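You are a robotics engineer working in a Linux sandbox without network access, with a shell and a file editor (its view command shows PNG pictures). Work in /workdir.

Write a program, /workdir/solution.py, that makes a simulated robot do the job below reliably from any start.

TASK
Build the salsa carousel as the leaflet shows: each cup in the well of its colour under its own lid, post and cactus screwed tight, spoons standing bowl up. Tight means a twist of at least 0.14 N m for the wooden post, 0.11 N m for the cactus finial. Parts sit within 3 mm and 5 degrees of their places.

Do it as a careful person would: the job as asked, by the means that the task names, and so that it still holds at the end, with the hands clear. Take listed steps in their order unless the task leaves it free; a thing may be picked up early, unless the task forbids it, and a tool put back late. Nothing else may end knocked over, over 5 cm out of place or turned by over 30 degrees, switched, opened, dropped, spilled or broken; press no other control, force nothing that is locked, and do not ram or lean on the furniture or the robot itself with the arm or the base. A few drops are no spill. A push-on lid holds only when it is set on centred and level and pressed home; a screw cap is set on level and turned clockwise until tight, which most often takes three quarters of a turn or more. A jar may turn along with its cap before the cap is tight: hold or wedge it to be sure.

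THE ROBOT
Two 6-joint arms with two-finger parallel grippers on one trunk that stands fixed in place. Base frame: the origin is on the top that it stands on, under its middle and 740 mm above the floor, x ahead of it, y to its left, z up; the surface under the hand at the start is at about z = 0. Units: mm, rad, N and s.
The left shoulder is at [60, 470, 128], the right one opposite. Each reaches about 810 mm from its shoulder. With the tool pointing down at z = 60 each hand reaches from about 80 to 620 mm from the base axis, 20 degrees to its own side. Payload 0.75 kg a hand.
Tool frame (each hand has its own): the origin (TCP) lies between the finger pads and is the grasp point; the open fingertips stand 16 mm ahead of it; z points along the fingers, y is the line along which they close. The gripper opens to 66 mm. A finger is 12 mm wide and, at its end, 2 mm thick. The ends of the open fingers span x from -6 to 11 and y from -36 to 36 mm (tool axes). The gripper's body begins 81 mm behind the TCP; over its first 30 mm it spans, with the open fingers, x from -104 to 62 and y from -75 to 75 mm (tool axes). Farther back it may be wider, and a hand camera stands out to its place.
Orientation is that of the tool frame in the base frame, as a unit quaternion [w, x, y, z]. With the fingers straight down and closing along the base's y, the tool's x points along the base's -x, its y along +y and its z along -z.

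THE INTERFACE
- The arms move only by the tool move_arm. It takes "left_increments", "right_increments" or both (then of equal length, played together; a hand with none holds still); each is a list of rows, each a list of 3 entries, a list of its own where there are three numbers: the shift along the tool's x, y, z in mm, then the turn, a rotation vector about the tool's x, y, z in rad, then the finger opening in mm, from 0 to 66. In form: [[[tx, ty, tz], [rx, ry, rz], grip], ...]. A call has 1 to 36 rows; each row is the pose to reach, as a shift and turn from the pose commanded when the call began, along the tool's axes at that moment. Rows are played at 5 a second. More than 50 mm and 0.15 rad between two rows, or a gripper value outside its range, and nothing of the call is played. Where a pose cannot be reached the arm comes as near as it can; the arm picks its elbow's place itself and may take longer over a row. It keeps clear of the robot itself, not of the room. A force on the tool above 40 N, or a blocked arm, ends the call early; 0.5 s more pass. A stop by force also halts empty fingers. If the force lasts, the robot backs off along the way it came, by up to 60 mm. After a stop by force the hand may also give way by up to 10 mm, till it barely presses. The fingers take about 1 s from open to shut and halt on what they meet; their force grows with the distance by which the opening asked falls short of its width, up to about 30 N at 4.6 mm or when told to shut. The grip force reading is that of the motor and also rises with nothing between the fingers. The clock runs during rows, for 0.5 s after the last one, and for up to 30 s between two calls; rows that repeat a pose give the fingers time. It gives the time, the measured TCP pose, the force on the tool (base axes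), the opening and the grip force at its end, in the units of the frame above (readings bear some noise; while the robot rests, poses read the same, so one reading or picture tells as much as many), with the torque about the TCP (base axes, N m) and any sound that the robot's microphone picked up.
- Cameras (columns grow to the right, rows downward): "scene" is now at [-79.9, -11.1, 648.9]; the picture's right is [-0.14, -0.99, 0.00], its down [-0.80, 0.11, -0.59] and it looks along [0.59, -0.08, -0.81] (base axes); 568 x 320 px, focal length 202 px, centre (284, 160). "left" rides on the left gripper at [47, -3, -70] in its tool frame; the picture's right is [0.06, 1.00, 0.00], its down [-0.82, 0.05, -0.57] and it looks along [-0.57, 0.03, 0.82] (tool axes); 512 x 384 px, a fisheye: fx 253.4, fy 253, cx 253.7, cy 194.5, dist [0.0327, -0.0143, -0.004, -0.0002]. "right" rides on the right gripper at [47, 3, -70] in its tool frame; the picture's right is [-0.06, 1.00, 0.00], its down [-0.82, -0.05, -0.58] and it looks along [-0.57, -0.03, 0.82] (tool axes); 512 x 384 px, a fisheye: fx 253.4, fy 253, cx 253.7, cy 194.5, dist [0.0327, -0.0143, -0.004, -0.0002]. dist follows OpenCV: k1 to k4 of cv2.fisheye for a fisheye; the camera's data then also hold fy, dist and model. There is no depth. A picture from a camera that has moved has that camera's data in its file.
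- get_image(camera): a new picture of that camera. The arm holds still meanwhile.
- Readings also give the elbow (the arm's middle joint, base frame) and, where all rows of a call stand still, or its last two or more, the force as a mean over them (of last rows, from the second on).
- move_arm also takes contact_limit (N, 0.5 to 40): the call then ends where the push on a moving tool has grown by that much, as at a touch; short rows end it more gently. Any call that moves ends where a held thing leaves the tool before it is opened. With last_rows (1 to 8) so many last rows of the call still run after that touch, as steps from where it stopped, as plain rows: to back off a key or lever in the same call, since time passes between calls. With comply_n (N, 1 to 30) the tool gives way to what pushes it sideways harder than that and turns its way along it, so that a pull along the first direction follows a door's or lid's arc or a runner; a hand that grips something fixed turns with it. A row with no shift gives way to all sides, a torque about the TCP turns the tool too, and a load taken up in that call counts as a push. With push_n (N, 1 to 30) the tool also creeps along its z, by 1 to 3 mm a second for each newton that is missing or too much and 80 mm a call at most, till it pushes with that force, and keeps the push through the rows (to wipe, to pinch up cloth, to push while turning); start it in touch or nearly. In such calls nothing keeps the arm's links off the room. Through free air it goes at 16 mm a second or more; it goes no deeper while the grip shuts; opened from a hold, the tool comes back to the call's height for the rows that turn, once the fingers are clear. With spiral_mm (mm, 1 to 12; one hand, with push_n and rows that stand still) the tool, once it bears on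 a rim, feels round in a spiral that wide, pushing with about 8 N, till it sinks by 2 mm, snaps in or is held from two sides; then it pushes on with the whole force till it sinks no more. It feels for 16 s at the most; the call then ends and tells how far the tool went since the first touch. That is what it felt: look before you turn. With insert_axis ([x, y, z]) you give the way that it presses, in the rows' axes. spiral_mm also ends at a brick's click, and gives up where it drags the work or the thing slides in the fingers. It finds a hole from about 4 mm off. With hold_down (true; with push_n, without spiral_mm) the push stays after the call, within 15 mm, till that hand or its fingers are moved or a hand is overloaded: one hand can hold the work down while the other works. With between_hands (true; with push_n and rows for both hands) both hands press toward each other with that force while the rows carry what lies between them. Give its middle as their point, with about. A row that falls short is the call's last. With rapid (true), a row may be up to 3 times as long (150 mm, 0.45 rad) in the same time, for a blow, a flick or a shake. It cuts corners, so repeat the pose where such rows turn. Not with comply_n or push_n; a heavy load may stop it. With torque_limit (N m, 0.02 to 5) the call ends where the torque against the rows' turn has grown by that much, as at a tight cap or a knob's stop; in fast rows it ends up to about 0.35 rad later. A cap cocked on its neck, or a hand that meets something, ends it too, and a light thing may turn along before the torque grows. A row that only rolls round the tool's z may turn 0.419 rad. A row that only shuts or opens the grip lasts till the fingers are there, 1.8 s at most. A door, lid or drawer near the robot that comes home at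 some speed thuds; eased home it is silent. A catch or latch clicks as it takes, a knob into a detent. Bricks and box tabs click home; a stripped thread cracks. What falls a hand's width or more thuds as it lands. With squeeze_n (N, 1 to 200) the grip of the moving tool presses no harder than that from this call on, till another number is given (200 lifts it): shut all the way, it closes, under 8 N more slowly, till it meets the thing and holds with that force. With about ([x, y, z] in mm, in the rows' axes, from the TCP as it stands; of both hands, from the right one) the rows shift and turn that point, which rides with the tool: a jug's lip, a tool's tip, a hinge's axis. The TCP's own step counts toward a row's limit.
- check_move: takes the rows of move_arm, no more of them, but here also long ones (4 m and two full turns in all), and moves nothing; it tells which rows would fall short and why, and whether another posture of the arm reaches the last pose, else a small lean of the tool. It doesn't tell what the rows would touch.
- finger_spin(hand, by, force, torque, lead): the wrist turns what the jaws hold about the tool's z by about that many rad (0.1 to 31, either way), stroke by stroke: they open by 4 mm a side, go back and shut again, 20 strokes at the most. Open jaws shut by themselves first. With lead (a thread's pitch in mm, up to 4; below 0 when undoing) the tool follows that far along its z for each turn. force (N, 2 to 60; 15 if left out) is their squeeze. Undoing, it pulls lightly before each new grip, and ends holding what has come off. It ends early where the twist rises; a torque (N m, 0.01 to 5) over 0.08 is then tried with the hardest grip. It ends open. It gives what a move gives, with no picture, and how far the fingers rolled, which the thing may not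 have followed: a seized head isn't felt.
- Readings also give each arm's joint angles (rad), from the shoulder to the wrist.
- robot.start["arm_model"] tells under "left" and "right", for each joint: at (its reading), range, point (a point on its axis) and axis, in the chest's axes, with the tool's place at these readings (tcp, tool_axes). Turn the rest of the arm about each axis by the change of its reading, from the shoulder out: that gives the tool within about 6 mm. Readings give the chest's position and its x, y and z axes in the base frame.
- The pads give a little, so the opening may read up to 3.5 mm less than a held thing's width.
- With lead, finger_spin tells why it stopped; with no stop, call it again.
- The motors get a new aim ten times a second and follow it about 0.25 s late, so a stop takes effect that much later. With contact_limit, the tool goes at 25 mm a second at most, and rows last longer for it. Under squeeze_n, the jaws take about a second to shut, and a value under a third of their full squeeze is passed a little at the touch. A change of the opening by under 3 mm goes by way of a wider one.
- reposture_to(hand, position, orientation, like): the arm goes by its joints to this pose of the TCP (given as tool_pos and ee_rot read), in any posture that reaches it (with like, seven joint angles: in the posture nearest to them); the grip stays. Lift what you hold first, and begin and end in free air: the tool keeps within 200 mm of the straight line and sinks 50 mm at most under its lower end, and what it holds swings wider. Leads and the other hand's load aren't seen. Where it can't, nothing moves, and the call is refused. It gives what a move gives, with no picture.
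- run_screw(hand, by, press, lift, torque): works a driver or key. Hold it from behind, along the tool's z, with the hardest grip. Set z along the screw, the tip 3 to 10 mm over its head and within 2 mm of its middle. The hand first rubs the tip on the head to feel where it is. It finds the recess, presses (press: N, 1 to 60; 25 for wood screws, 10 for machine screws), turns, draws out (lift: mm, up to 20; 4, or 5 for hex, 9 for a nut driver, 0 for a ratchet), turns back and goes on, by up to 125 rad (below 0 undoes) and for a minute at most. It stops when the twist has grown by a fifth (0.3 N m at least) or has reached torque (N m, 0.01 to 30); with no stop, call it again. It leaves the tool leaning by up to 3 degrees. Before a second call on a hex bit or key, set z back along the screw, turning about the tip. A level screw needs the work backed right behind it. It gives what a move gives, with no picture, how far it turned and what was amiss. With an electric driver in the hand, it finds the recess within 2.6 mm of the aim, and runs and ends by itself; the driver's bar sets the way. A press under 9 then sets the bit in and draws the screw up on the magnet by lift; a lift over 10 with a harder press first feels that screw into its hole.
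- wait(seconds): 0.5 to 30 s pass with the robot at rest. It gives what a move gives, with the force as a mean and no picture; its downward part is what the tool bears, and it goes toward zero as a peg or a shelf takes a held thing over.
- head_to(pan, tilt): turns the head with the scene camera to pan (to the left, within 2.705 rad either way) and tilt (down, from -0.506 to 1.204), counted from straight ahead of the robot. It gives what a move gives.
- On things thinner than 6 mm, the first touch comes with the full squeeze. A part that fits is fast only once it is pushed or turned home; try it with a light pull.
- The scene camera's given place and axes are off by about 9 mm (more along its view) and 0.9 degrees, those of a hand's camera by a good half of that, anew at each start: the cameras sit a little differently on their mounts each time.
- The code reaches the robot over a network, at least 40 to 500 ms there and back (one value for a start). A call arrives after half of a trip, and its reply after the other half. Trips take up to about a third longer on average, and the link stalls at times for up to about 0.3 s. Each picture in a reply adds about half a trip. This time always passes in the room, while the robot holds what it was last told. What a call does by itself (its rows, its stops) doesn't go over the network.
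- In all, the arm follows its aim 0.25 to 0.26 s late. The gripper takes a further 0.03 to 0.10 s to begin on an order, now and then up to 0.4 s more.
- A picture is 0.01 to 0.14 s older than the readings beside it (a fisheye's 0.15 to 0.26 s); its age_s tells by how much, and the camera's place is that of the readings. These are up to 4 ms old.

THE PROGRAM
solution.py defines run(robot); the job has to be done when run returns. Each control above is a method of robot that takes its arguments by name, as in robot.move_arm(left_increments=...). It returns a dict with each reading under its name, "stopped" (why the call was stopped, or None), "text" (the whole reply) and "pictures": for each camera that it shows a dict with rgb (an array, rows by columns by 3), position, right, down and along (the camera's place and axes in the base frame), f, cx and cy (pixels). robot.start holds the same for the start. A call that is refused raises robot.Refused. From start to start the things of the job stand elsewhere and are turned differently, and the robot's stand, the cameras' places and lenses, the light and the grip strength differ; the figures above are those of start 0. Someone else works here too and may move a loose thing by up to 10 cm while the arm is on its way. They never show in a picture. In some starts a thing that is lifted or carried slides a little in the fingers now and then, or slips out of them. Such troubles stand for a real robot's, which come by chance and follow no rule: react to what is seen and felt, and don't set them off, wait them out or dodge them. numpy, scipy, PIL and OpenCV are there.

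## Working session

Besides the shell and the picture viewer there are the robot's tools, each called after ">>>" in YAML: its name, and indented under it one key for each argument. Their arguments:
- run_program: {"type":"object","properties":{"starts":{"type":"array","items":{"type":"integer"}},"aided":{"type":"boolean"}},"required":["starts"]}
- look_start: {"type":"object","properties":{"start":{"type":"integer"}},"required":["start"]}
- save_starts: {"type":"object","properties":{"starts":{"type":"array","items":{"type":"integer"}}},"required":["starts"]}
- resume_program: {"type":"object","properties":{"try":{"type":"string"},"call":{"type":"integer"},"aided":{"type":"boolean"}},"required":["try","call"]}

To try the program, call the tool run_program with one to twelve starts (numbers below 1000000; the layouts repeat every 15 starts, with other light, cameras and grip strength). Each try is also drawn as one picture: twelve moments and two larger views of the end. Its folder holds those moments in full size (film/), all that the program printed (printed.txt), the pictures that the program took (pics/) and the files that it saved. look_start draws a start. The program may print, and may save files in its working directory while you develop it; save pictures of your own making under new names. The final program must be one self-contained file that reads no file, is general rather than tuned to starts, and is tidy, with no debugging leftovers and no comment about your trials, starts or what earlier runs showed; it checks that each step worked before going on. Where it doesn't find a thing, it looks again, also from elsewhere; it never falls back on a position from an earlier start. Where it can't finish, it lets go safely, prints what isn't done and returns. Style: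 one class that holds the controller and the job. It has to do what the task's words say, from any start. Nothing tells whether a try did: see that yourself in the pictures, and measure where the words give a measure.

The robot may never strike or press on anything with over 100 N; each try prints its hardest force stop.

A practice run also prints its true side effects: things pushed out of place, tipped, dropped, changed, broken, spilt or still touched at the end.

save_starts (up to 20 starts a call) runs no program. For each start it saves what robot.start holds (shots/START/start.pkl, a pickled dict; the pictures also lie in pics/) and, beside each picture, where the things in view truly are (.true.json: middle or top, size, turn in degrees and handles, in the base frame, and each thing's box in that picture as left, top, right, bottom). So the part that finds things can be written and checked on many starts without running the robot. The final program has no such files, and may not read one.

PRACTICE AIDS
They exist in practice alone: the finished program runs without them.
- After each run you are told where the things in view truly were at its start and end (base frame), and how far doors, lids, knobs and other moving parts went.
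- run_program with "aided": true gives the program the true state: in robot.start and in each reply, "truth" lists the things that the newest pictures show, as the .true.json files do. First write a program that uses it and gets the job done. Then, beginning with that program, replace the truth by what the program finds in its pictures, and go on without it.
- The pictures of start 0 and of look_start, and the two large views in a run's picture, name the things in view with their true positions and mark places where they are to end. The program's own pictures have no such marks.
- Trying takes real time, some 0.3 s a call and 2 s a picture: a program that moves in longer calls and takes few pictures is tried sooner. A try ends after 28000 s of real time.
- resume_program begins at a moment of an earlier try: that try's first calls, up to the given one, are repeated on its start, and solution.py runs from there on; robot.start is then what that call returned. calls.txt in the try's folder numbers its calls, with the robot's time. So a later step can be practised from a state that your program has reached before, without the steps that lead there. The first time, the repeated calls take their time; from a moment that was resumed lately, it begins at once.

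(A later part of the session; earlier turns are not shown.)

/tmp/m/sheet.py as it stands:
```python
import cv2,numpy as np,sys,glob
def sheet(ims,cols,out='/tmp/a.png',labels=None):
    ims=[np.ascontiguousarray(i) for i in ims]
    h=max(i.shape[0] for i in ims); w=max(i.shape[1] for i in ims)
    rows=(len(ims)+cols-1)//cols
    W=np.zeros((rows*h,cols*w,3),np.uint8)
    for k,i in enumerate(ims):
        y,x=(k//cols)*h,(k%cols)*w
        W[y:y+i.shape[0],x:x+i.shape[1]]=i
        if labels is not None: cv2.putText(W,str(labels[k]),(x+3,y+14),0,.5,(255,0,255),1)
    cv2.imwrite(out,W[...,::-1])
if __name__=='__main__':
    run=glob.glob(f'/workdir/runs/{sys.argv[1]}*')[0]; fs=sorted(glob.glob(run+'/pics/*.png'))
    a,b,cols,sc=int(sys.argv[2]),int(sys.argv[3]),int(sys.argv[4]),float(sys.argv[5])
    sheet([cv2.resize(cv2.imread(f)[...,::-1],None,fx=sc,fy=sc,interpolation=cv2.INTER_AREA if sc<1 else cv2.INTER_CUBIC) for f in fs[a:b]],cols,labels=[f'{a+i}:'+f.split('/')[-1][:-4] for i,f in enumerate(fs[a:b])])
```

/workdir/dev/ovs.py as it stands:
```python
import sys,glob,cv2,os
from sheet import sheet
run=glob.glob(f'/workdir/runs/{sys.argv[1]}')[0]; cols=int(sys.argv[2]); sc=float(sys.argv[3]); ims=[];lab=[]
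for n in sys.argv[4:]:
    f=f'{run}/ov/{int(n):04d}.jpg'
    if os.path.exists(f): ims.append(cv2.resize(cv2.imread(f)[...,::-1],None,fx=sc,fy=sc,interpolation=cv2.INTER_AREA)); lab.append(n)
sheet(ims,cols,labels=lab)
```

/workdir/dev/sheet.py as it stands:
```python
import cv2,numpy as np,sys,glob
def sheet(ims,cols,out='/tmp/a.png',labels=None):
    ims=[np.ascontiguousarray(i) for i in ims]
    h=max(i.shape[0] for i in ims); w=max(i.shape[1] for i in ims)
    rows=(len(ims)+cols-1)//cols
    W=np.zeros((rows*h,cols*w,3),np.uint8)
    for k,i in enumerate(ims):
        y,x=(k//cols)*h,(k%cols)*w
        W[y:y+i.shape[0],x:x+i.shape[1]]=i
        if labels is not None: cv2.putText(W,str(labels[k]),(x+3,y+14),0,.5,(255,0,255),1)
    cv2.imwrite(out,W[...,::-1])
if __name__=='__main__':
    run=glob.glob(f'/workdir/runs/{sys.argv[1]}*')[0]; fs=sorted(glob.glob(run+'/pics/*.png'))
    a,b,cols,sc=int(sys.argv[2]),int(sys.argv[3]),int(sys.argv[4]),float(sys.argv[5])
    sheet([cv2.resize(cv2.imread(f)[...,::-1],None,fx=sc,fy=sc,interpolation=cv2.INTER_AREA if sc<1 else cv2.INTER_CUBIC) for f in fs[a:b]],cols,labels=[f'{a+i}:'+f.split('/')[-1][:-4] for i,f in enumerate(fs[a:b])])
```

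```bash
cd /workdir/dev; python3 ovs.py 015_start58 2 1 342 349; cp /tmp/a.png /tmp/b.png;  python3 ovs.py 015_start36 2 1 347 354; cp /tmp/a.png /tmp/c.png; python3 ovs.py 015_start45 2 1 338 348; python3 -c "
import cv2,numpy as np
cv2.imwrite('/tmp/a.png',np.vstack([cv2.imread(f) for f in ('/tmp/b.png','/tmp/c.png','/tmp/a.png')]))"; awk -F'[][]' '$2>=343 && $2<=356' ../runs/015_start36/dev.txt | sed -E 's/(yellow|red|blue|green) (lid|cup):[0-9.\/!]+ //g' | cut -c1-220;  awk -F'[][]' '$2>=309 && $2<=350' ../runs/015_start45/dev.txt | grep play | cut -c1-220
```

```text
[343] look left ['post'] True turntable:0.68/0.2/0.2 post:1.00/1.4/1.5 cactus:0.95/0.7/0.6 FAIL:yellow cup  yaws [-76.0, -171.0, None, None]
[344]   play l 5 at [403.1  67.7 132.2] miss [-1.1  1.8  0.3  0.1 -0.   0.2] w 61.5 F [ 14.1 -16.1   2.7] Tz -0.01  j5 17.1 16.8
[345] look left ['post'] True turntable:0.63/0.4/0.2 post:0.70/0.7/0.3 cactus:0.96/0.6/0.6 collar:0.69/0.3/0.2 FAIL:  yaws [-76.0, -171.0, None, None]
[346]   play l 10 at [385.3  78.7 121.8] miss [-0.4  0.6  0.2  0.  -0.  -0.4] w 61.5 F [ 12.4 -14.5   2.1] Tz -0.03  j5 17.5 17.7
[347] look left ['post'] True turntable:0.75/0.5/0.2 post:0.79/1.0/0.7 cactus:0.94/0.4/0.2 collar:0.52/0.1/0.1 FAIL:  yaws [-76.0, -171.0, None, None]
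[347] SITS post True [-0.1  0.2  7.1] 0.1
[347] SETTLE post [-0.1  0.2  7.1] 0.1
[348]   play l 1 at [385.   78.8 122.4] miss [-0.3  0.2  0.4 -0.  -0.  -0. ] w 61.5 F [ 10.4 -12.2   1.4] Tz -0.03  j5 17.5 17.7
[349]   play l 0 at [384.9  79.  122. ] miss [-0.1  0.2 -0.4 -0.2  0.2  0.1] w 22.8 F [ 9.6 -9.9  0.2] Tz -0.02  j5 17.5 17.7
[350]   play l 20 at [386.6  79.5 121.9] miss [ 2.4  0.8  0.2 -0.1 -0.4  0.6] w 22.7 F [ 6.4 -6.6  0. ] Tz 0.05 contact j5 -72.1 -72.4
[351]   play l 20 at [379.7  74.7 121.9] miss [-4.  -4.8  0.1 -0.5 -0.2 -0.1] w 22.6 F [ 4.7 -7.8 -0.5] Tz 0.08 contact j5 -162.0 -162.4
[351] STROKE 180 False
[352]   play l 2 at [379.6  74.8 121.8] miss [-0.1  0.2 -0.1  0.  -0.   0. ] w 22.6 F [  8.  -10.3  -0.1] Tz 0.01  j5 -161.9 -161.9
[353]   play l 0 at [378.8  75.4 122.2] miss [-0.8  0.6  0.5  0.   0.1 -0. ] w 61.7 F [ 0.   0.8 -4.5] Tz -0.02  j5 -161.9 -161.9
[354] look left ['post'] True post:0.54/6.1/1.6!59 cactus:0.61/3.2/0.9 FAIL:turntable,yellow lid,yellow cup,blue cup,collar  yaws [-83.0, -178.0, None, None]
[354] SITS post False [-4.   2.   7.1] 0.3
[354] SETBACK RuntimeError('the post sits askew on its thread') tighten < advance < logged
[355]   play l 0 at [380.1  79.6 123.9] miss [-0.  -0.7  0.9 -0.2 -0.1 -0. ] w 61.7 F [ 1.1 -0.2 -3. ] Tz -0.01  j5 -161.9 -161.9
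[356]   play l 9 at [337.9 106.1 144.2] miss [-0.2 -0.2  0.8 -0.1 -0.  -0. ] w 61.7 F [  9.8 -10.3   2.1] Tz -0.05  j5 -160.1 -159.9
[356] SITS post False [-4.   2.   7.1] 0.3
[356] SITS post False [-4.   2.   7.1] 0.3
[356] SITS post False [-4.   2.   7.1] 0.3
[356] PLAN post ('left', 1.2, 0) cpu 0.6
[310]   play l 1 at [266.3  38.4 120.3] miss [ 0.   0.6 -1.2  0.1  0.1  0. ] w 61.9 F [-0.1 -0.4  2.6] Tz 0.01  j5 80.7 80.5
[311]   play l 0 at [265.8  37.9 118.8] miss [-0.6 -0.4 -1.5 -0.1  0.1 -0. ] w 22.8 F [-2.2  3.3  0.7] Tz -0.01  j5 80.7 80.5
[312]   play l 20 at [266.7  39.3 118.2] miss [ 1.3  2.1 -0.3  0.4 -0.   0.6] w 22.8 F [-1.7  4.6  2.8] Tz 0.05 contact j5 -8.9 -9.6
[313]   play l 20 at [267.9  38.4 117.6] miss [ 3.2  0.9 -0.7  0.1 -0.2  0.7] w 22.8 F [-1.1  3.4 -0.3] Tz 0.03 contact j5 -98.9 -99.6
[314]   play l 2 at [267.9  38.4 117.6] miss [-0.   0.  -0.   0.  -0.  -0.1] w 22.8 F [-1.3  2.7  1.2] Tz 0.0  j5 -99.0 -99.2
[315]   play l 0 at [268.4  38.8 117.4] miss [ 0.5  0.3 -0.2  0.1 -0.2 -0. ] w 61.9 F [-1.4  2.9  0.3] Tz 0.01  j5 -99.0 -99.2
[318]   play l 13 at [269.1  39.9 116.1] miss [-0.4  0.7 -1.3  0.2  0.3 -0.1] w 61.9 F [-0.7  1.7  1.3] Tz 0.01  j5 80.7 80.8
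[319]   play l 9 at [267.3  37.  123.5] miss [ 0.5 -1.4  3.7 -0.7 -0.2  0. ] w 61.9 F [ 0.7 -2.4  3.2] Tz 0.01  j5 80.9 81.0
[320]   play l 9 at [267.6  38.9 120. ] miss [ 0.8  0.6  0.2  0.3 -0.2  0.1] w 61.9 F [0.4 0.1 3.6] Tz -0.01  j5 81.1 81.0
[321]   play l 0 at [267.1  38.7 119.6] miss [-0.5 -0.3 -0.4 -0.  -0.  -0.1] w 22.8 F [ 1.5 -3.9  5.5] Tz 0.02  j5 81.1 81.0
[322]   play l 20 at [267.   37.8 119.3] miss [ 0.3 -0.1 -0.3  0.1  0.   0.2] w 22.8 F [-2.1  5.3  3.1] Tz 0.05 contact j5 -8.7 -9.1
[323]   play l 20 at [266.6  38.2 119.1] miss [ 0.7 -0.1 -0.5  0.   0.   0.4] w 22.8 F [ 1.  -2.4  4.3] Tz 0.06 contact j5 -98.6 -99.1
[324]   play l 2 at [266.6  38.2 119.1] miss [-0.   0.   0.  -0.   0.  -0.1] w 22.8 F [-1.6  2.9  2.9] Tz -0.04  j5 -98.7 -98.8
[325]   play l 0 at [266.2  38.1 118.6] miss [-0.4 -0.  -0.5  0.   0.1  0. ] w 61.8 F [-0.4  2.4  1.6] Tz -0.04  j5 -98.7 -98.8
[328]   play l 13 at [267.1  39.8 115.3] miss [-0.2  1.2 -3.4  0.4  0.1  0. ] w 61.8 F [-3.9  8.4 -0.2] Tz -0.02  j5 80.8 80.8
[329]   play l 9 at [266.6  37.3 124.4] miss [-0.5 -1.2  5.2 -0.4  0.2  0. ] w 61.8 F [-0.1 -1.6  3.4] Tz -0.02  j5 80.6 80.5
[330]   play l 3 at [268.7  38.7 116.8] miss [ 1.6  0.2 -2.4  0.2 -0.2  0.4] w 61.8 F [ 0.8 -1.5  3.2] Tz 0.03  j5 81.0 80.8
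[331]   play l 13 at [265.2  38.4 120.7] miss [-1.9 -0.1  1.5 -0.4 -0.  -0.5] w 61.8 F [-1.1 -2.4  3.3] Tz -0.03  j5 80.3 80.2
[332]   play l 12 at [268.8  38.8 119. ] miss [ 1.8  0.4 -0.2  0.2 -0.   0.5] w 61.8 F [ 1.6 -2.5  4. ] Tz 0.0  j5 81.0 80.8
[333]   play l 0 at [268.8  38.9 117.9] miss [-0.1  0.1 -1.1  0.2 -0.  -0. ] w 22.8 F [0.  1.7 3.4] Tz -0.01  j5 81.0 80.8
[334]   play l 20 at [267.4  36.3 117.5] miss [-1.  -1.8 -0.4 -0.1  0.   0.2] w 22.8 F [-0.9 -0.8  3.8] Tz 0.01 contact j5 -8.6 -9.4
[335]   play l 20 at [265.   37.6 117.2] miss [-2.5 -0.8 -0.7  0.   0.2  0.3] w 22.8 F [-0.7  0.9  2.2] Tz 0.03 contact j5 -98.5 -99.4
[336]   play l 2 at [265.   37.6 117.2] miss [0. 0. 0. 0. 0. 0.] w 22.8 F [-0.8 -1.4  4.5] Tz 0.05  j5 -98.5 -98.9
[337]   play l 0 at [265.5  37.9 116.9] miss [ 0.5  0.3 -0.3  0.1 -0.1 -0. ] w 61.3 F [-1.2  4.7  1.4] Tz 0.03  j5 -98.5 -98.9
[340]   play l 13 at [266.2  39.1 114.3] miss [-0.6  0.8 -2.6  0.2  0.3  0.1] w 61.3 F [-0.1 -0.3  1.1] Tz -0.02  j5 80.9 80.7
[341]   play l 10 at [266.7  36.2 123.2] miss [-0.6 -2.4  4.6 -0.3  0.  -0.2] w 61.3 F [ 0.1 -2.6  4.4] Tz 0.01  j5 80.6 80.4
[342]   play l 9 at [268.2  38.5 118.2] miss [ 0.9 -0.  -0.4 -0.1 -0.2  0.2] w 61.3 F [ 0.5 -0.9  4.4] Tz 0.03  j5 80.9 80.7
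[343]   play l 0 at [268.6  38.8 117.6] miss [ 0.4  0.3 -0.6  0.  -0.   0. ] w 22.5 F [-0.2 -0.5  5. ] Tz 0.03  j5 80.9 80.7
[344]   play l 20 at [267.2  36.8 117.2] miss [-1.  -1.1 -0.5 -0.3 -0.1  0.4] w 22.5 F [-0.5  1.9 -0.2] Tz 0.02 contact j5 -8.6 -9.5
[345]   play l 20 at [264.9  38.  117. ] miss [-2.4 -0.3 -0.6 -0.1  0.   0.1] w 22.5 F [ 3.7 -9.6  7.6] Tz 0.07 contact j5 -98.7 -99.5
[346]   play l 2 at [264.9  38.  116.9] miss [ 0.  -0.1 -0.1 -0.1 -0.   0. ] w 22.5 F [ 4.8 -9.1  9.3] Tz 0.09  j5 -98.7 -99.1
[347]   play l 0 at [264.5  38.4 116.2] miss [-0.4  0.4 -0.7  0.1  0.1 -0. ] w 61.8 F [ 0.6 -1.5  2.2] Tz -0.01  j5 -98.7 -99.1
[349]   play l 0 at [264.4  38.8 115.3] miss [-0.3  0.1 -0.5  0.1 -0.1  0. ] w 61.8 F [ 0.2 -0.4  1.5] Tz -0.01  j5 -98.7 -99.1
[350]   play l 9 at [215.5  24.1 137.7] miss [-1.  -1.1  2.2 -0.2 -0.3 -0.2] w 61.8 F [ 0.1 -2.  -5.3] Tz -0.01  j5 -92.7 -92.9
```

View /tmp/a.png

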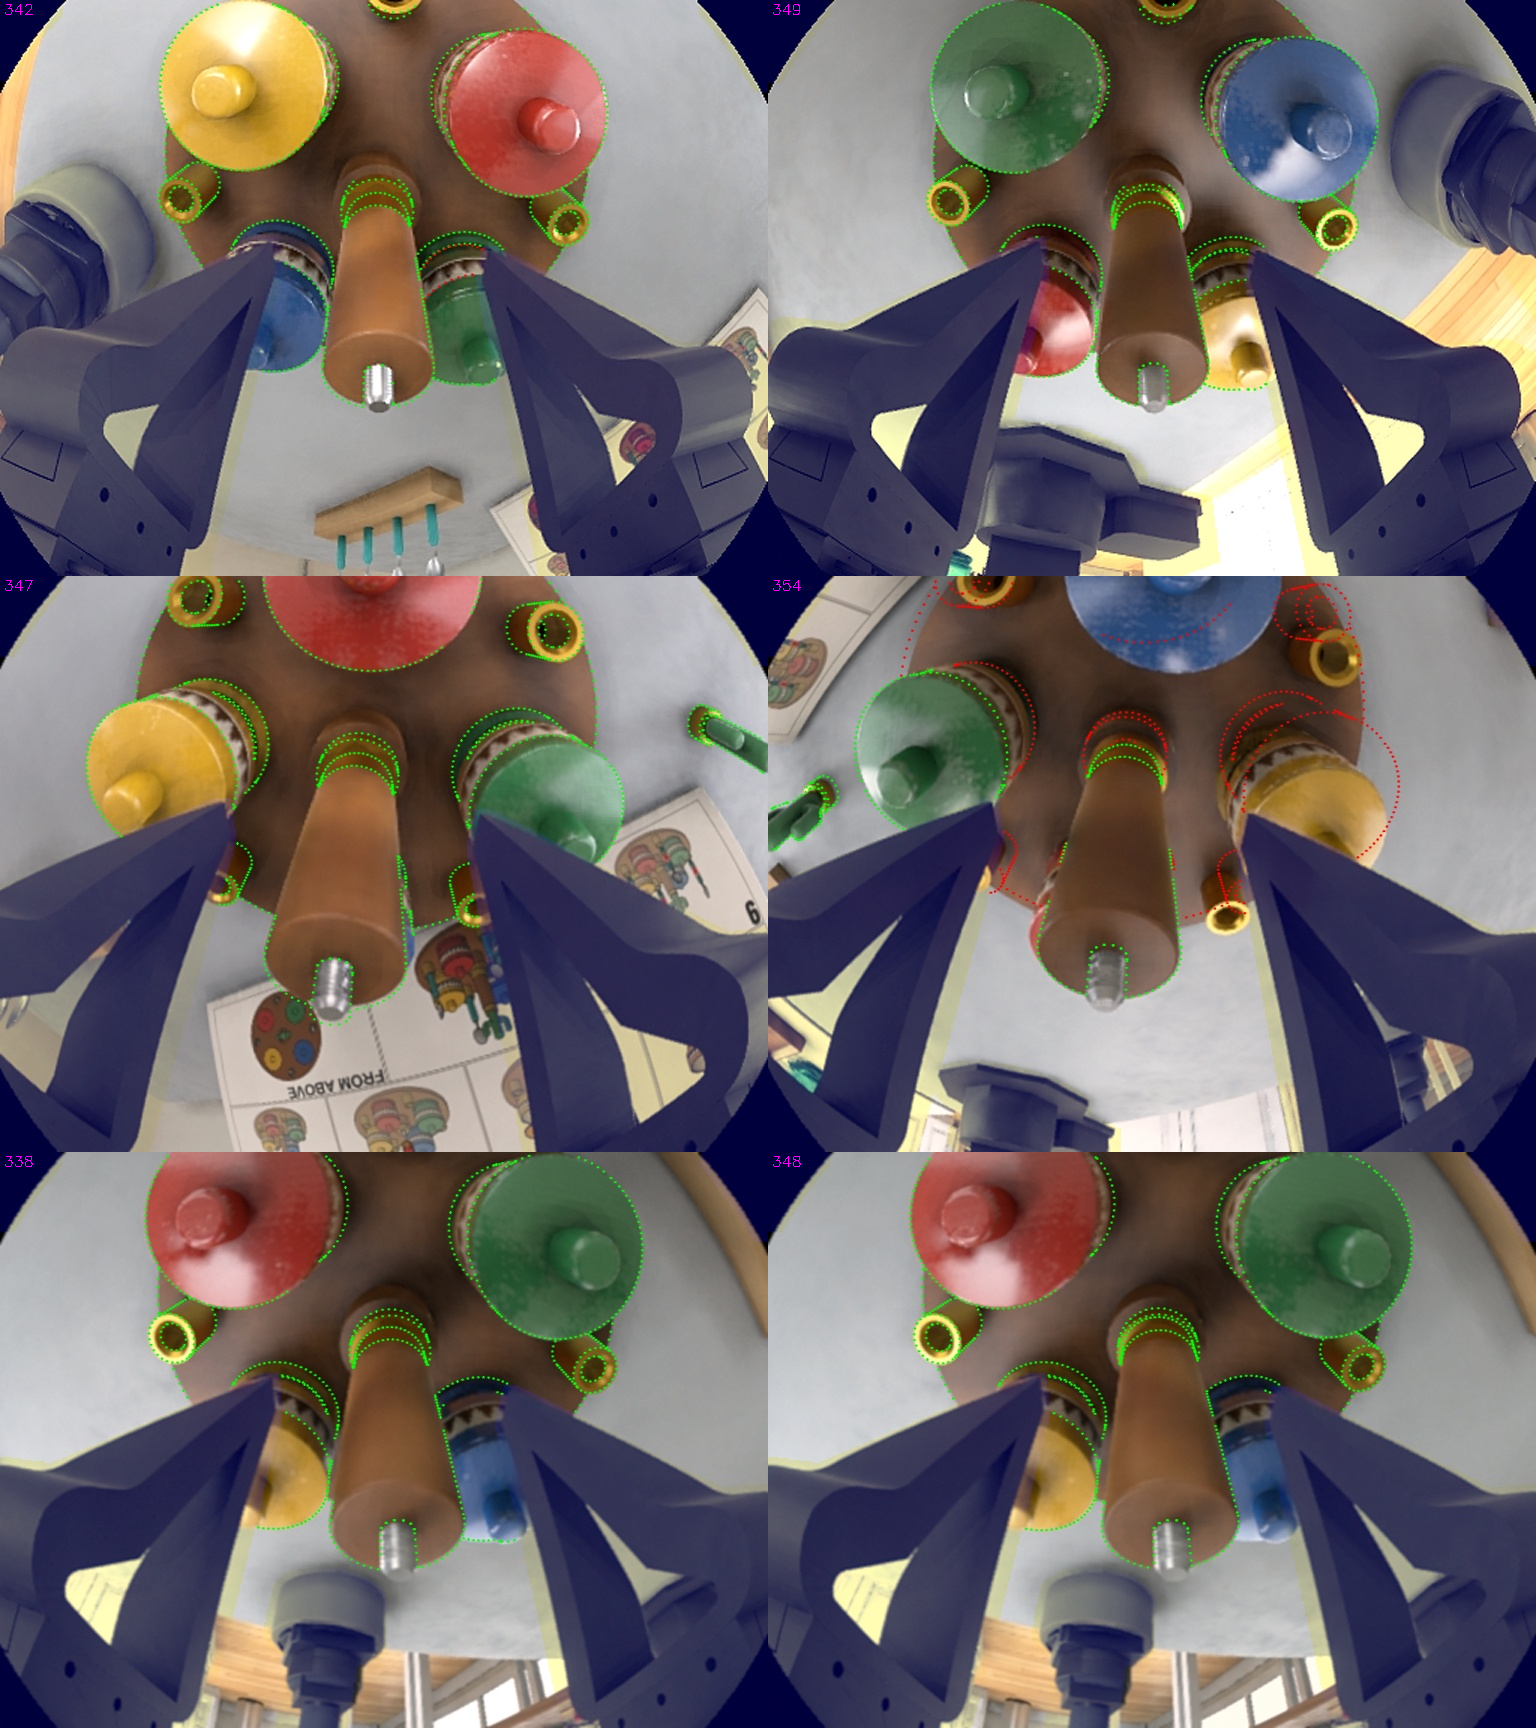

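```bash
cd /workdir/dev; cat p2_vision.py
```

```text
# ---------------------------------------------------------------------------------------------
# Vision. Things are found by matching drawn templates, and measured by fitting their edges.
# A scene is a list of (body, pose).

OPPONENT = np.array([[0.25, 0.25, 0.25], [0.71, -0.71, 0], [0.41, 0.41, -0.82]], np.float32)
RGB = np.array(list(COLOURS.values()), np.float32)
TABLE_LOW, TABLE_HIGH = np.array([-40, -620]), np.array([660, 650])


def tint(rgb):
    """Log brightness and two hues that hardly change with the light."""
    total = rgb.sum(-1, keepdims=True) + 40
    return np.concatenate([0.2 * np.log(total), rgb @ OPPONENT[1:].T * 2 / total], -1).astype(np.float32)


TINTS = tint(RGB) - tint(RGB[0])


def make_view(picture):
    rgb = np.asarray(picture["rgb"]).astype(np.float32)
    axes = rotation_of(np.stack([picture["right"], picture["down"], picture["along"]], 1))
    dist = picture["dist"] if picture.get("model") == "fisheye" else None
    unlit = cv2.morphologyEx((cv2.blur(rgb, (5, 5)).max(2) < 9).astype(np.uint8), cv2.MORPH_OPEN, np.ones((9, 9)))
    return SimpleNamespace(
        pose=pose(picture["position"], axes), rgb=rgb, dist=dist, blind=cv2.dilate(unlit, np.ones((11, 11))) > 0,
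        focal=np.array([picture["f"], picture.get("fy", picture["f"])]), centre=np.array([picture["cx"], picture["cy"]]))


def fisheye_stretch(dist, angle):
    square = angle * angle
    return 1 + square * (dist[0] + square * (dist[1] + square * (dist[2] + square * dist[3])))


def project(view, points):
    local = (points - view.pose[:3, 3]) @ view.pose[:3, :3]
    if view.dist is None:
        return view.centre + view.focal * local[..., :2] / np.maximum(local[..., 2:], 1e-3)
    radius = np.hypot(local[..., :1], local[..., 1:2]) + 1e-9
    angle = np.minimum(np.arctan2(radius, local[..., 2:]), 1.6)
    return view.centre + view.focal * local[..., :2] / radius * angle * fisheye_stretch(view.dist, angle)


def rays(view, pixels):
    plane = (np.asarray(pixels, float) - view.centre) / view.focal
    radius = np.hypot(plane[..., :1], plane[..., 1:]) + 1e-12
    angle = np.arctan(radius) if view.dist is None else np.minimum(radius, 1.6)
    for _ in range(0 if view.dist is None else 3):
        angle = np.minimum(radius / fisheye_stretch(view.dist, angle), 1.6)
    return np.concatenate([plane * np.sin(angle) / radius, np.cos(angle)], -1) @ view.pose[:3, :3].T


def at_height(view, pixels, height):
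    direction, eye = rays(view, pixels), view.pose[:3, 3]
    return eye + direction * (height - eye[2]) / np.minimum(direction[..., 2:], -1e-3)


def on_table(points):
    return ((points[..., :2] > TABLE_LOW) & (points[..., :2] < TABLE_HIGH)).all(-1)


def pixel_grid(left, top, columns, rows, step):
    return np.stack(np.meshgrid(left + step * np.arange(columns), top + step * np.arange(rows)), -1)


def visible(view, pixels):
    rows, columns = view.blind.shape
    x, y = pixels[..., 0], pixels[..., 1]
    blind = view.blind[np.clip(y, 0, rows - 1).astype(int), np.clip(x, 0, columns - 1).astype(int)]
    return (x > 2) & (x < columns - 3) & (y > 2) & (y < rows - 3) & ~blind


def blind_out(view, points, margin, spared=0):
    """Leaves the hull of these points out of every measurement, but for the spared pixels."""
    ahead = points[(points - view.pose[:3, 3]) @ view.pose[:3, 2] > 5]
    if len(ahead) > 2:
        mask = np.zeros(view.blind.shape, np.uint8)
        hull = cv2.convexHull(np.clip(project(view, ahead), -3000, 3000).round().astype(np.int32))
        view.blind = view.blind | (cv2.dilate(cv2.fillConvexPoly(mask, hull, 1), np.ones((2 * margin + 1,) * 2)) > spared)


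def develop(view):
    """Evens out the light and the colour cast, taking the bare table as grey."""
    small, (rows, columns) = view.rgb[2::4, 2::4], view.blind.shape
    places, hue = at_height(view, pixel_grid(2, 2, small.shape[1], small.shape[0], 4), 0), tint(small)
    bare = on_table(places) & ~view.blind[2::4, 2::4] & (np.hypot(hue[..., 1], hue[..., 2]) < 0.12)
    if bare.sum() < 100:
        bare = ~view.blind[2::4, 2::4]
    bare &= small.sum(2) > 0.55 * np.percentile(small.sum(2)[bare], 70)
    view.rgb = view.rgb * (RGB[0] / np.maximum(np.median(small[bare], 0), 20))
    view.image, hue = view.rgb @ OPPONENT.T, tint(view.rgb[2::4, 2::4])
    weight = (bare & (np.hypot(hue[..., 1], hue[..., 2]) < 0.05)).astype(np.float32)
    _, patches, details, _ = cv2.connectedComponentsWithStats(cv2.erode(weight, np.ones((2, 2))).astype(np.uint8))
    wide = (patches > 0) & (details[patches, cv2.CC_STAT_AREA] > 60)
    view.table = cv2.convexHull(np.vstack([places[wide][:, :2], view.pose[:2, 3]]).astype(np.float32))
    ground = cv2.GaussianBlur((hue - tint(RGB[0])) * weight[..., None], (0, 0), 5)
    ground /= cv2.GaussianBlur(weight, (0, 0), 5)[..., None] + 0.02
    view.tint = (tint(view.rgb) - tint(RGB[0]) - cv2.resize(ground, (columns, rows))) * ~view.blind[..., None]
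    smooth = cv2.GaussianBlur(view.image, (0, 0), 1.0)
    view.slope = np.stack(np.gradient(smooth, axis=(1, 0)), 2) * ~view.blind[..., None, None]


def off_table(view, point):
    """How far a point lies outside the table, as the picture shows it."""
    return max(-cv2.pointPolygonTest(view.table, (float(point[0]), float(point[1])), True), 0)


def hit_piece(piece, origin, directions):
    """Distance along each ray to the piece and the material there, in the piece's frame."""
    with np.errstate(all="ignore"):
        if piece.outline is None:
            planes = np.stack([(-piece.half - origin) / directions, (piece.half - origin) / directions])
            enter, leave = planes.min(0).max(1), planes.max(0).min(1)
            return np.where((enter < leave) & (enter > 0), enter, np.inf), np.full(len(enter), piece.material)
        (r0, z0), (r1, z1), rise = piece.outline[:-1].T, piece.outline[1:].T, directions[:, 2:]
        slope = (r1 - r0) / np.where(z0 == z1, 1, z1 - z0)
        radius = r0 + slope * (origin[2] - z0)
        flat, across = (directions[:, :2] ** 2).sum(1)[:, None], (directions[:, :2] @ origin[:2])[:, None]
        a, b = flat - (slope * rise) ** 2, across - radius * slope * rise
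        root = np.sqrt(b * b - a * (origin[:2] @ origin[:2] - radius ** 2))
        depth = np.full(a.shape, np.inf)
        for t in ((-b - root) / a, (-b + root) / a):
            height = origin[2] + t * rise
            depth = np.where((t > 0) & (t < depth) & ((height - z0) * (height - z1) <= 0), t, depth)
        t = (z0 - origin[2]) / rise
        r = np.sqrt(origin[:2] @ origin[:2] + 2 * t * across + t * t * flat)
        depth = np.where(z0 == z1, np.where((t > 0) & ((r - r0) * (r - r1) <= 0), t, np.inf), depth)
    return depth.min(1), piece.material[depth.argmin(1)]


def cast(view, pixels, scene):
    """The material, the number of the body and its distance at each pixel."""
    eye, directions = view.pose[:3, 3], rays(view, pixels.reshape(-1, 2))
    depth = np.full(len(directions), np.inf)
    material, owner = np.zeros(len(depth), int), np.full(len(depth), -1)

    def passing(chosen, centre, radius):
        offset = centre - eye
        return chosen[offset @ offset - (directions[chosen] @ offset) ** 2 < radius ** 2]

    for number, (body, where) in enumerate(scene):
        near = passing(np.arange(len(depth)), apply(where, body.middle), body.bound)
        for piece in body.pieces if len(near) else ():
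            frame = where @ piece.pose
            hits = passing(near, frame[:3, 3], np.linalg.norm(piece.half))
            if len(hits):
                found, made_of = hit_piece(piece, (eye - frame[:3, 3]) @ frame[:3, :3], directions[hits] @ frame[:3, :3])
                closer = found < depth[hits]
                hits = hits[closer]
                depth[hits], material[hits], owner[hits] = found[closer], made_of[closer], number
    return [array.reshape(pixels.shape[:-1]) for array in (material, owner, depth)]


def line_points(start, end, step):
    count = int(np.clip(np.linalg.norm(end - start) / step + 0.7, 1, 60))
    return start + ((np.arange(count) + 0.5) / count)[:, None] * (end - start), np.tile(unit(end - start), (count, 1))


def piece_contour(piece, eye, step):
    """Runs of points, with their tangents, where a piece may show an edge."""
    if piece.outline is None:
        corners = np.array(list(product((-1, 1), repeat=3)))
        return [line_points(a * piece.half, b * piece.half, step)
                for a, b in combinations(corners, 2) if (a != b).sum() == 1]
    runs = []
    for radius, height in piece.outline[piece.outline[:, 0] > 0]:
        angles = np.linspace(0, 2 * np.pi, int(np.clip(2 * np.pi * radius / step, 12, 160)), endpoint=False)
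        outward = np.stack([np.cos(angles), np.sin(angles), 0 * angles], 1)
        runs.append((radius * outward + height * UP, outward[:, [1, 0, 2]] * [-1, 1, 0]))
    for (r0, z0), (r1, z1) in zip(piece.outline[:-1], piece.outline[1:]):
        cosine = (r0 + (r1 - r0) * (eye[2] - z0) / (z1 - z0)) / (np.hypot(*eye[:2]) + 1e-9) if z0 != z1 else 1
        for side in (-1, 1) if abs(cosine) < 1 else ():
            outward = level(heading(eye) + side * np.arccos(cosine))
            runs.append(line_points(r0 * outward + z0 * UP, r1 * outward + z1 * UP, step))
    return runs


def edge_normals(view, points, tangents):
    pixels = project(view, points)
    along = unit(project(view, points + 0.05 * tangents) - pixels)
    return pixels, along[:, ::-1] * [1, -1]


def body_edges(view, body, where, others):
    """The edges that a body should show, each with the step in colour across it."""
    eye, points, tangents = view.pose[:3, 3], [], []
    step = min(np.linalg.norm(apply(where, body.middle) - eye) * 4 / view.focal[0], body.bound / 6)
    for piece in body.pieces:
        for run, along in piece_contour(piece, apply(inverse(where @ piece.pose), eye), step):
            points.append(apply(piece.pose, run))
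            tangents.append(along @ piece.pose[:3, :3].T)
    points = np.vstack(points)
    pixels, normals = edge_normals(view, apply(where, points), np.vstack(tangents) @ where[:3, :3].T)
    seen = visible(view, pixels)
    points, pixels, normals = points[seen], pixels[seen], normals[seen]
    sides = np.stack([-normals, normals])
    material, owner, depth = cast(view, pixels + 0.15 * sides, [(body, where), *others])
    x, y = (pixels + 1.5 * sides).round().astype(int).T
    glare = (view.rgb[y, x].min(2).T > 210) & (owner == 0) & (RGB[material].sum(2) < 600)
    contrast = (RGB[material[1]] - RGB[material[0]]) @ OPPONENT.T
    distance = np.linalg.norm(apply(where, points) - eye, axis=1)
    real = ((np.linalg.norm(contrast, axis=1) > 18) & (material != MATERIAL["mixed"]).all(0) & ~glare.any(0)
            & (np.where(owner == 0, depth, np.inf).min(0) < np.inf) & (depth.min(0) > distance - 6))
    return SimpleNamespace(points=points[real], normals=normals[real], contrast=unit(contrast[real]))


def edge_strength(slope, contrast):
    """How much of a slope is the expected one. A shadow may hide the step in brightness, but not that in hue."""
    hue = contrast[..., 1:]
    strengths = [np.maximum((seen * wanted).sum(-1), 0) ** 2 / (np.linalg.norm(seen, axis=-1) + 1e-6) for seen, wanted in (
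        (slope, contrast), (slope[..., 1:], unit(hue) * (np.linalg.norm(hue, axis=-1, keepdims=True) > 0.5)))]
    return np.maximum(strengths[0], 1.1 * strengths[1])


def seek_edges(view, pixels, edges, reach):
    """How far along each normal the likeliest edge lies, and how strong it is."""
    pitch = 0.5 if reach < 5 else 1.0
    offsets = np.arange(-reach - 2 * pitch, reach + 2.01 * pitch, pitch)
    line = pixels[:, None] + offsets[None, :, None] * edges.normals[:, None]
    profile = 0
    for aside in (-1, 0, 1):
        where = (line + aside * (edges.normals[:, None, ::-1] * [-1, 1])).astype(np.float32)
        profile = profile + cv2.remap(view.image, where, None, cv2.INTER_CUBIC, borderMode=cv2.BORDER_REPLICATE) / 3
    slope = (profile[:, 2:] - profile[:, :-2]) / (2 * pitch)
    strength = edge_strength(slope, edges.contrast[:, None])
    before, at, after = strength[:, :-2], strength[:, 1:-1], strength[:, 2:]
    score = at * ((at >= after) & (at > before) & visible(view, line[:, 2:-2])) * np.exp(-0.5 * (offsets[2:-2] / reach) ** 2)
    best = np.arange(len(pixels)), score.argmax(1)
    curve = np.minimum(before[best] - 2 * at[best] + after[best], -1e-6)
    return offsets[2:-2][best[1]] + 0.5 * pitch * np.clip((before[best] - after[best]) / curve, -1, 1), score[best]


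def pixel_jacobian(view, points, about):
    """The pixels of some points, and how a twist about a point moves them."""
    pixels = project(view, points)
    shift = np.stack([project(view, points + 0.01 * axis) - pixels for axis in np.eye(3)], 2) * 100
    return pixels, np.concatenate([shift, np.cross((points - about)[:, None], shift)], 2)


def best_shift(view, pixels, edges, spread):
    """The shift in the picture, likely under this spread, at which the edges show best."""
    reach = int(min(3 * np.sqrt(spread.diagonal().max()), 44) / 2) + 1
    shifts = pixel_grid(-2 * reach, -2 * reach, 2 * reach + 1, 2 * reach + 1, 2).reshape(-1, 2)
    few = slice(None, None, len(pixels) // 90 + 1)
    spots = np.clip(pixels[few].round().astype(int) + shifts[:, None], 0, np.array(view.blind.shape[::-1]) - 1)
    slope = np.einsum("snac,na->snc", view.slope[spots[..., 1], spots[..., 0]], edges.normals[few].astype(np.float32))
    match = edge_strength(slope, edges.contrast[few])
    match /= match + 5
    return shifts[np.argmax(match.mean(1) - 0.006 * (shifts @ np.linalg.inv(spread) * shifts).sum(1))]


def fit_pose(view, find_edges, where, spread, coarse=(7,)):
    """Fits a pose, known to within this covariance of its twist, to the edges in the picture.

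    Gives the pose, the information that the picture holds on it, and the share of edges that showed.
    """
    first, edges, prior = where, find_edges(where), np.linalg.inv(spread)
    result = SimpleNamespace(pose=where, information=None, share=0.0)
    if len(edges.points) < 12:
        return result
    pixels, jacobian = pixel_jacobian(view, apply(where, edges.points), where[:3, 3])
    mean = jacobian.mean(0)
    blur, reaches = mean @ spread @ mean.T + 0.25 * np.eye(2), (4, 2.5, 2)
    if blur.diagonal().max() > 3:
        where = twisted(where, spread @ mean.T @ np.linalg.solve(blur, best_shift(view, pixels, edges, blur)))
        reaches = (*coarse, *reaches)
    for reach in reaches:
        if reach > 2 and where is not first:
            edges = find_edges(where)
        if len(edges.points) < 12:
            return result
        pixels = project(view, apply(where, edges.points))
        offsets, strength = seek_edges(view, pixels, edges, reach)
        target, trust = pixels + offsets[:, None] * edges.normals, np.clip(strength / 3 - 1, 0, 1)
        for scale in (reach / 2, reach / 3, reach / 4):
            pixels, jacobian = pixel_jacobian(view, apply(where, edges.points), where[:3, 3])
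            jacobian, miss = np.einsum("na,nak->nk", edges.normals, jacobian), ((target - pixels) * edges.normals).sum(1)
            weight = trust / (1 + (miss / scale) ** 2) / (2 * scale) ** 2
            information, pull = jacobian.T @ (jacobian * weight[:, None]), jacobian.T @ (weight * miss)
            step = np.linalg.solve(information + prior, pull - prior @ twist_between(first, where))
            where = twisted(where, step)
    return SimpleNamespace(pose=where, information=information, pull=pull - information @ step,
                           share=np.mean((trust > 0.5) & (abs(miss) < 1.2)))


def likeness(tints, colour):
    wanted = TINTS[MATERIAL[colour]]
    along = tints @ wanted / (wanted @ wanted)
    astray = np.linalg.norm(tints - along[..., None] * wanted, axis=-1) / np.linalg.norm(wanted)
    return np.clip(np.minimum(along, 1) - 1.5 * astray, 0, 1).astype(np.float32)


def colour_spots(view, colour, size, height, count):
    """Places on the table, at this height, that show the most of a colour."""
    columns, rows = (TABLE_HIGH - TABLE_LOW) // 3
    grid = np.dstack([pixel_grid(*TABLE_LOW, columns, rows, 3), np.full((rows, columns), height)])
    plan = cv2.remap(likeness(view.tint, colour) * ~view.blind, project(view, grid).astype(np.float32), None,
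                     cv2.INTER_LINEAR)
    plan = cv2.GaussianBlur(plan, (0, 0), size / 6)
    peaks = (plan == cv2.dilate(plan, np.ones((int(size / 3) * 2 + 1,) * 2))) & (plan > 0.02)
    return [spot for spot in grid[peaks][np.argsort(-plan[peaks])] if off_table(view, spot) < 20][:count]


def match_template(view, scene, reach):
    """Slides a drawing of the scene over the picture, up to reach mm. Gives the best score and shift."""
    body, where = scene[0]
    centre = apply(where, body.middle)
    corners = project(view, np.vstack([apply(place, shape.points) for shape, place in scene]))
    step = max(1, int(np.ptp(corners, axis=0).max() / 30))
    if step > 14:
        return 0.0, np.zeros(3)
    left, top = np.floor(corners.min(0)) - 5 * step
    columns, rows = (np.ptp(corners, axis=0) / step).astype(int) + 11
    material, owner, _ = cast(view, pixel_grid(left - step / 4, top - step / 4, 2 * columns, 2 * rows, step / 2), scene)
    drawing = cv2.GaussianBlur(cv2.resize(TINTS[material], (columns, rows), interpolation=cv2.INTER_AREA), (0, 0), 0.6)
    support = sum(cv2.dilate((owner[::2, ::2] >= 0).astype(np.float32), np.ones((size, size))) for size in (5, 11)) / 2
    slack = int(np.clip(reach * view.focal[0] / np.linalg.norm(centre - view.pose[:3, 3]) / step, 2, 40))
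    fine = pixel_grid(left - (slack + 0.25) * step, top - (slack + 0.25) * step,
                      2 * (columns + 2 * slack), 2 * (rows + 2 * slack), step / 2).astype(np.float32)
    patch, shown = (cv2.resize(layer, None, fx=0.5, fy=0.5, interpolation=cv2.INTER_AREA) for layer in (
        cv2.remap(view.tint, fine, None, cv2.INTER_LINEAR), visible(view, fine).astype(np.float32)))
    energy = (cv2.matchTemplate((patch ** 2).sum(2) * shown, support, cv2.TM_CCORR)
              + cv2.matchTemplate(0.4 + 0.6 * shown, (drawing ** 2).sum(2), cv2.TM_CCORR))
    score = 2 * cv2.matchTemplate(patch * shown[..., None], drawing, cv2.TM_CCORR) / (energy + 1e-6)
    _, best, _, spot = cv2.minMaxLoc(score)
    return best, at_height(view, project(view, centre) + (np.array(spot) - slack) * step, centre[2]) - centre
```

```bash
cd /workdir/dev; cat t_one.py t_replay.py ed.py; sed -n 1,75p p3_kin.py
```

```text
from lib import *
ST=pickle.load(open('/workdir/shots/1/start.pkl','rb'))
def restore(run,call):
    """A builder with the things as logged at a look, and that look's view."""
    L=loadlog(run); e=[e for e in L if e[1]=='look' and e[0]==call][0]; d=e[3]
    p=loadrgb([x for x in pictures(run) if x[0]==call][0][2]); b=CarouselBuilder(SimpleNamespace(start=ST))
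    for n,(w,s) in d['things'].items(): b.put(b.things[n],None,w,[2,2,1,.02,.02,.02])
    v=make_view(p); v.pose=d['camera']; v.camera=b.add_node('cam',b.neck,d['camera'],np.zeros(6))
    for h in FINGER_HULLS:
        for f in on_fingers(h,d['width']): blind_out(v,apply(d['tool'],f),3)
    develop(v); return b,v
def show(b,v,t,w,body=None,z=2,r=90):
    e=body_edges(v,body or t.body,w,b.scene(but=[t])); px=project(v,apply(w,e.points)); off,st=seek_edges(v,px,e,2)
    c=project(v,apply(w,t.body.middle)); x0,y0=np.clip(c-r,0,[512-2*r,384-2*r]).astype(int)
    im=cv2.resize(np.clip(v.rgb[y0:y0+2*r,x0:x0+2*r],0,255).astype(np.uint8),None,fx=z,fy=z,interpolation=cv2.INTER_CUBIC)
    for u,o,s in zip(px,off,st): cv2.circle(im,(int((u[0]-x0+.5)*z),int((u[1]-y0+.5)*z)),2,(0,255,0) if s>4.5 and abs(o)<1.2 else (255,0,0) if s<=4.5 else (0,0,255),-1)
    return im
if __name__=='__main__':
    ims=[]
    for a in sys.argv[1:]:
        run,call,name=a.split(':'); b,v=restore(run+'/',int(call)); t=b.things[name]; w=b.place(t); ims.append(show(b,v,t,w))
        f=fit_pose(v,lambda at: body_edges(v,t.body,at,b.scene(but=[t])),w,np.diag([5,5,3,.12,.12,.2])**2); print(a,f.share,twist_between(w,f.pose)); ims.append(show(b,v,t,f.pose))
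    sheet(ims,4)
from lib import *
import pickle
run=sys.argv[1]; L=[e for e in loadlog(run) if e[1] not in('play','look')]; P={n:p for n,c,p,l in pictures(run)}
st=pickle.load(open('/workdir/shots/1/start.pkl','rb'))
class Fake:
    start=st; Refused=KeyError; i=0
    def __getattr__(s,name):
        def call(**k):
            e=L[Fake.i]; Fake.i+=1; assert e[1]==name,(e[0],e[1],name); r=dict(e[3])
            if name=='get_image': r['pictures']={k['camera']:loadrgb(P[e[0]])}
            return r
        return call
os.makedirs('/tmp/rp',exist_ok=True); os.chdir('/tmp/rp')
exec(open(_d+'/devwrap.py').read() if False else open('/workdir/dev/devwrap.py').read()); RESUME=None
exec(open('/workdir/dev/s1.py').read())
globals()['run'](Fake())
def sub(f,a,b,n=1):
    s=open(f).read(); assert s.count(a)>=1,(f,a); open(f,'w').write(s.replace(a,b) if n==0 else s.replace(a,b,n))

def swap(f,start,end,new):
    s=open(f).read(); a=s.index(start); b=s.index(end,a) if end else len(s); open(f,'w').write(s[:a]+new+s[b:])

# ---------------------------------------------------------------------------------------------
# Arm kinematics. An error vector describes how the true arm differs from the one that is read.

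JOINTS = [0, 1, 3, 4, 5, 6]
OFFSETS, SAG, BASE, LINKS, WRIST, DRIFT = (
    slice(0, 6), slice(6, 9), slice(9, 15), slice(15, 21), slice(21, 27), slice(27, 33))
DRIFT_SIGMA = np.r_[[0.4] * 3, [0.002] * 3]
ERROR_SIGMA = np.r_[0.015, 0.02, 0.02, 0.045, 0.045, 0.045, [0.008] * 3, 5, 5, 3, [0.008] * 3, [2.0] * 6,
                    1, 1, 2, [0.005] * 3, DRIFT_SIGMA]
NO_ERROR = np.zeros(len(ERROR_SIGMA))
STRIDE = np.repeat([36.0, 0.13], 3)  # The usual shift and turn of one row.
DOWN = np.diag([-1.0, 1.0, -1.0])


def make_chain(model, chest):
    """The arm with all its joints at zero, where it stands straight up."""
    chain = SimpleNamespace(
        points=np.array(model["point"], float)[JOINTS] + chest, axes=unit(np.array(model["axis"], float)[JOINTS]),
        tool=pose(np.array(model["tcp"]) + chest, rotation_of(np.array(model["tool_axes"]).T)),
        limits=np.array(model["range"])[JOINTS])
    chain.tool, chain.points, chain.axes = forward(chain, -np.array(model["at"])[JOINTS])
    return chain


def forward(chain, joints, error=NO_ERROR):
    """Tool pose, joint points and joint axes at these joint angles."""
    angles, shoulder = joints + error[OFFSETS], chain.points[1]
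    upper, fore = np.sin(joints[1]), np.sin(joints[1] + joints[2])
    angles[[1, 2, 4]] += error[SAG] * [upper + fore, fore, np.sin(joints[1] + joints[2] + joints[4])]
    rotation = turn(error[BASE][3:])
    shift = error[BASE][:3] + shoulder - rotation @ shoulder
    points, axes = np.empty((6, 3)), np.empty((6, 3))
    for j in range(6):
        if j in (2, 3):
            shift = shift + rotation @ error[LINKS][3 * j - 6:3 * j - 3]
        points[j], axes[j] = rotation @ chain.points[j] + shift, rotation @ chain.axes[j]
        rotation = rotation @ turn(chain.axes[j] * angles[j])
        shift = points[j] - rotation @ chain.points[j]
    tool = pose(shift, rotation) @ chain.tool @ pose(error[WRIST][:3], turn(error[WRIST][3:]))
    return twisted(tool, error[DRIFT]), points, axes


def ideal_joints(chain, target):
    """Joint angles of a flawless arm, elbow up and wrist bent down, or None out of reach."""
    shoulder, elbow, wrist = chain.points[[1, 2, 4]]
    upper, fore = np.linalg.norm(elbow - shoulder), np.linalg.norm(wrist - elbow)
    reach = apply(target @ inverse(chain.tool), wrist) - shoulder
    bend = (reach @ reach - upper ** 2 - fore ** 2) / (2 * upper * fore)
    if abs(bend) >= 1:
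        return None
    bend = np.arccos(bend)
    lean = np.arctan2(np.hypot(*reach[:2]), reach[2]) - np.arctan2(fore * np.sin(bend), upper + fore * np.cos(bend))
    hand = (turn_z(heading(reach)) @ turn([0, lean + bend, 0])).T @ target[:3, :3] @ chain.tool[:3, :3].T
    crook = np.arctan2(*(elbow - shoulder)[[0, 2]])
    sense = np.sign(chain.axes[:, 2])
    return np.array([sense[0] * heading(reach), lean - crook, bend + crook, sense[3] * heading(hand[:, 2]),
                     np.arccos(np.clip(hand[2, 2], -1, 1)), sense[5] * np.arctan2(hand[2, 1], -hand[2, 0])])


def solve_joints(chain, target, error, slack=2):
    """Joint readings at which the true tool is at the target, or None. Plans, with no slack, are rough and cautious."""
    aim, joints = target, ideal_joints(chain, target)
    for _ in range(1 + slack):
        if joints is None:
            return None
        aim = aim @ inverse(forward(chain, joints, error)[0]) @ target
        joints = ideal_joints(chain, aim)
    if joints is None or joints[2] < 0.37 - 0.05 * slack or joints[4] < 0.3 - 0.1 * slack:
        return None
    return joints if (abs(joints - chain.limits.mean(1)) < np.ptp(chain.limits, axis=1) / 2 - 0.15 + 0.06 * slack).all() else None


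def friction_lag(joints):
    """How far friction holds each joint behind its command. At the shoulder that grows with the reach."""
```

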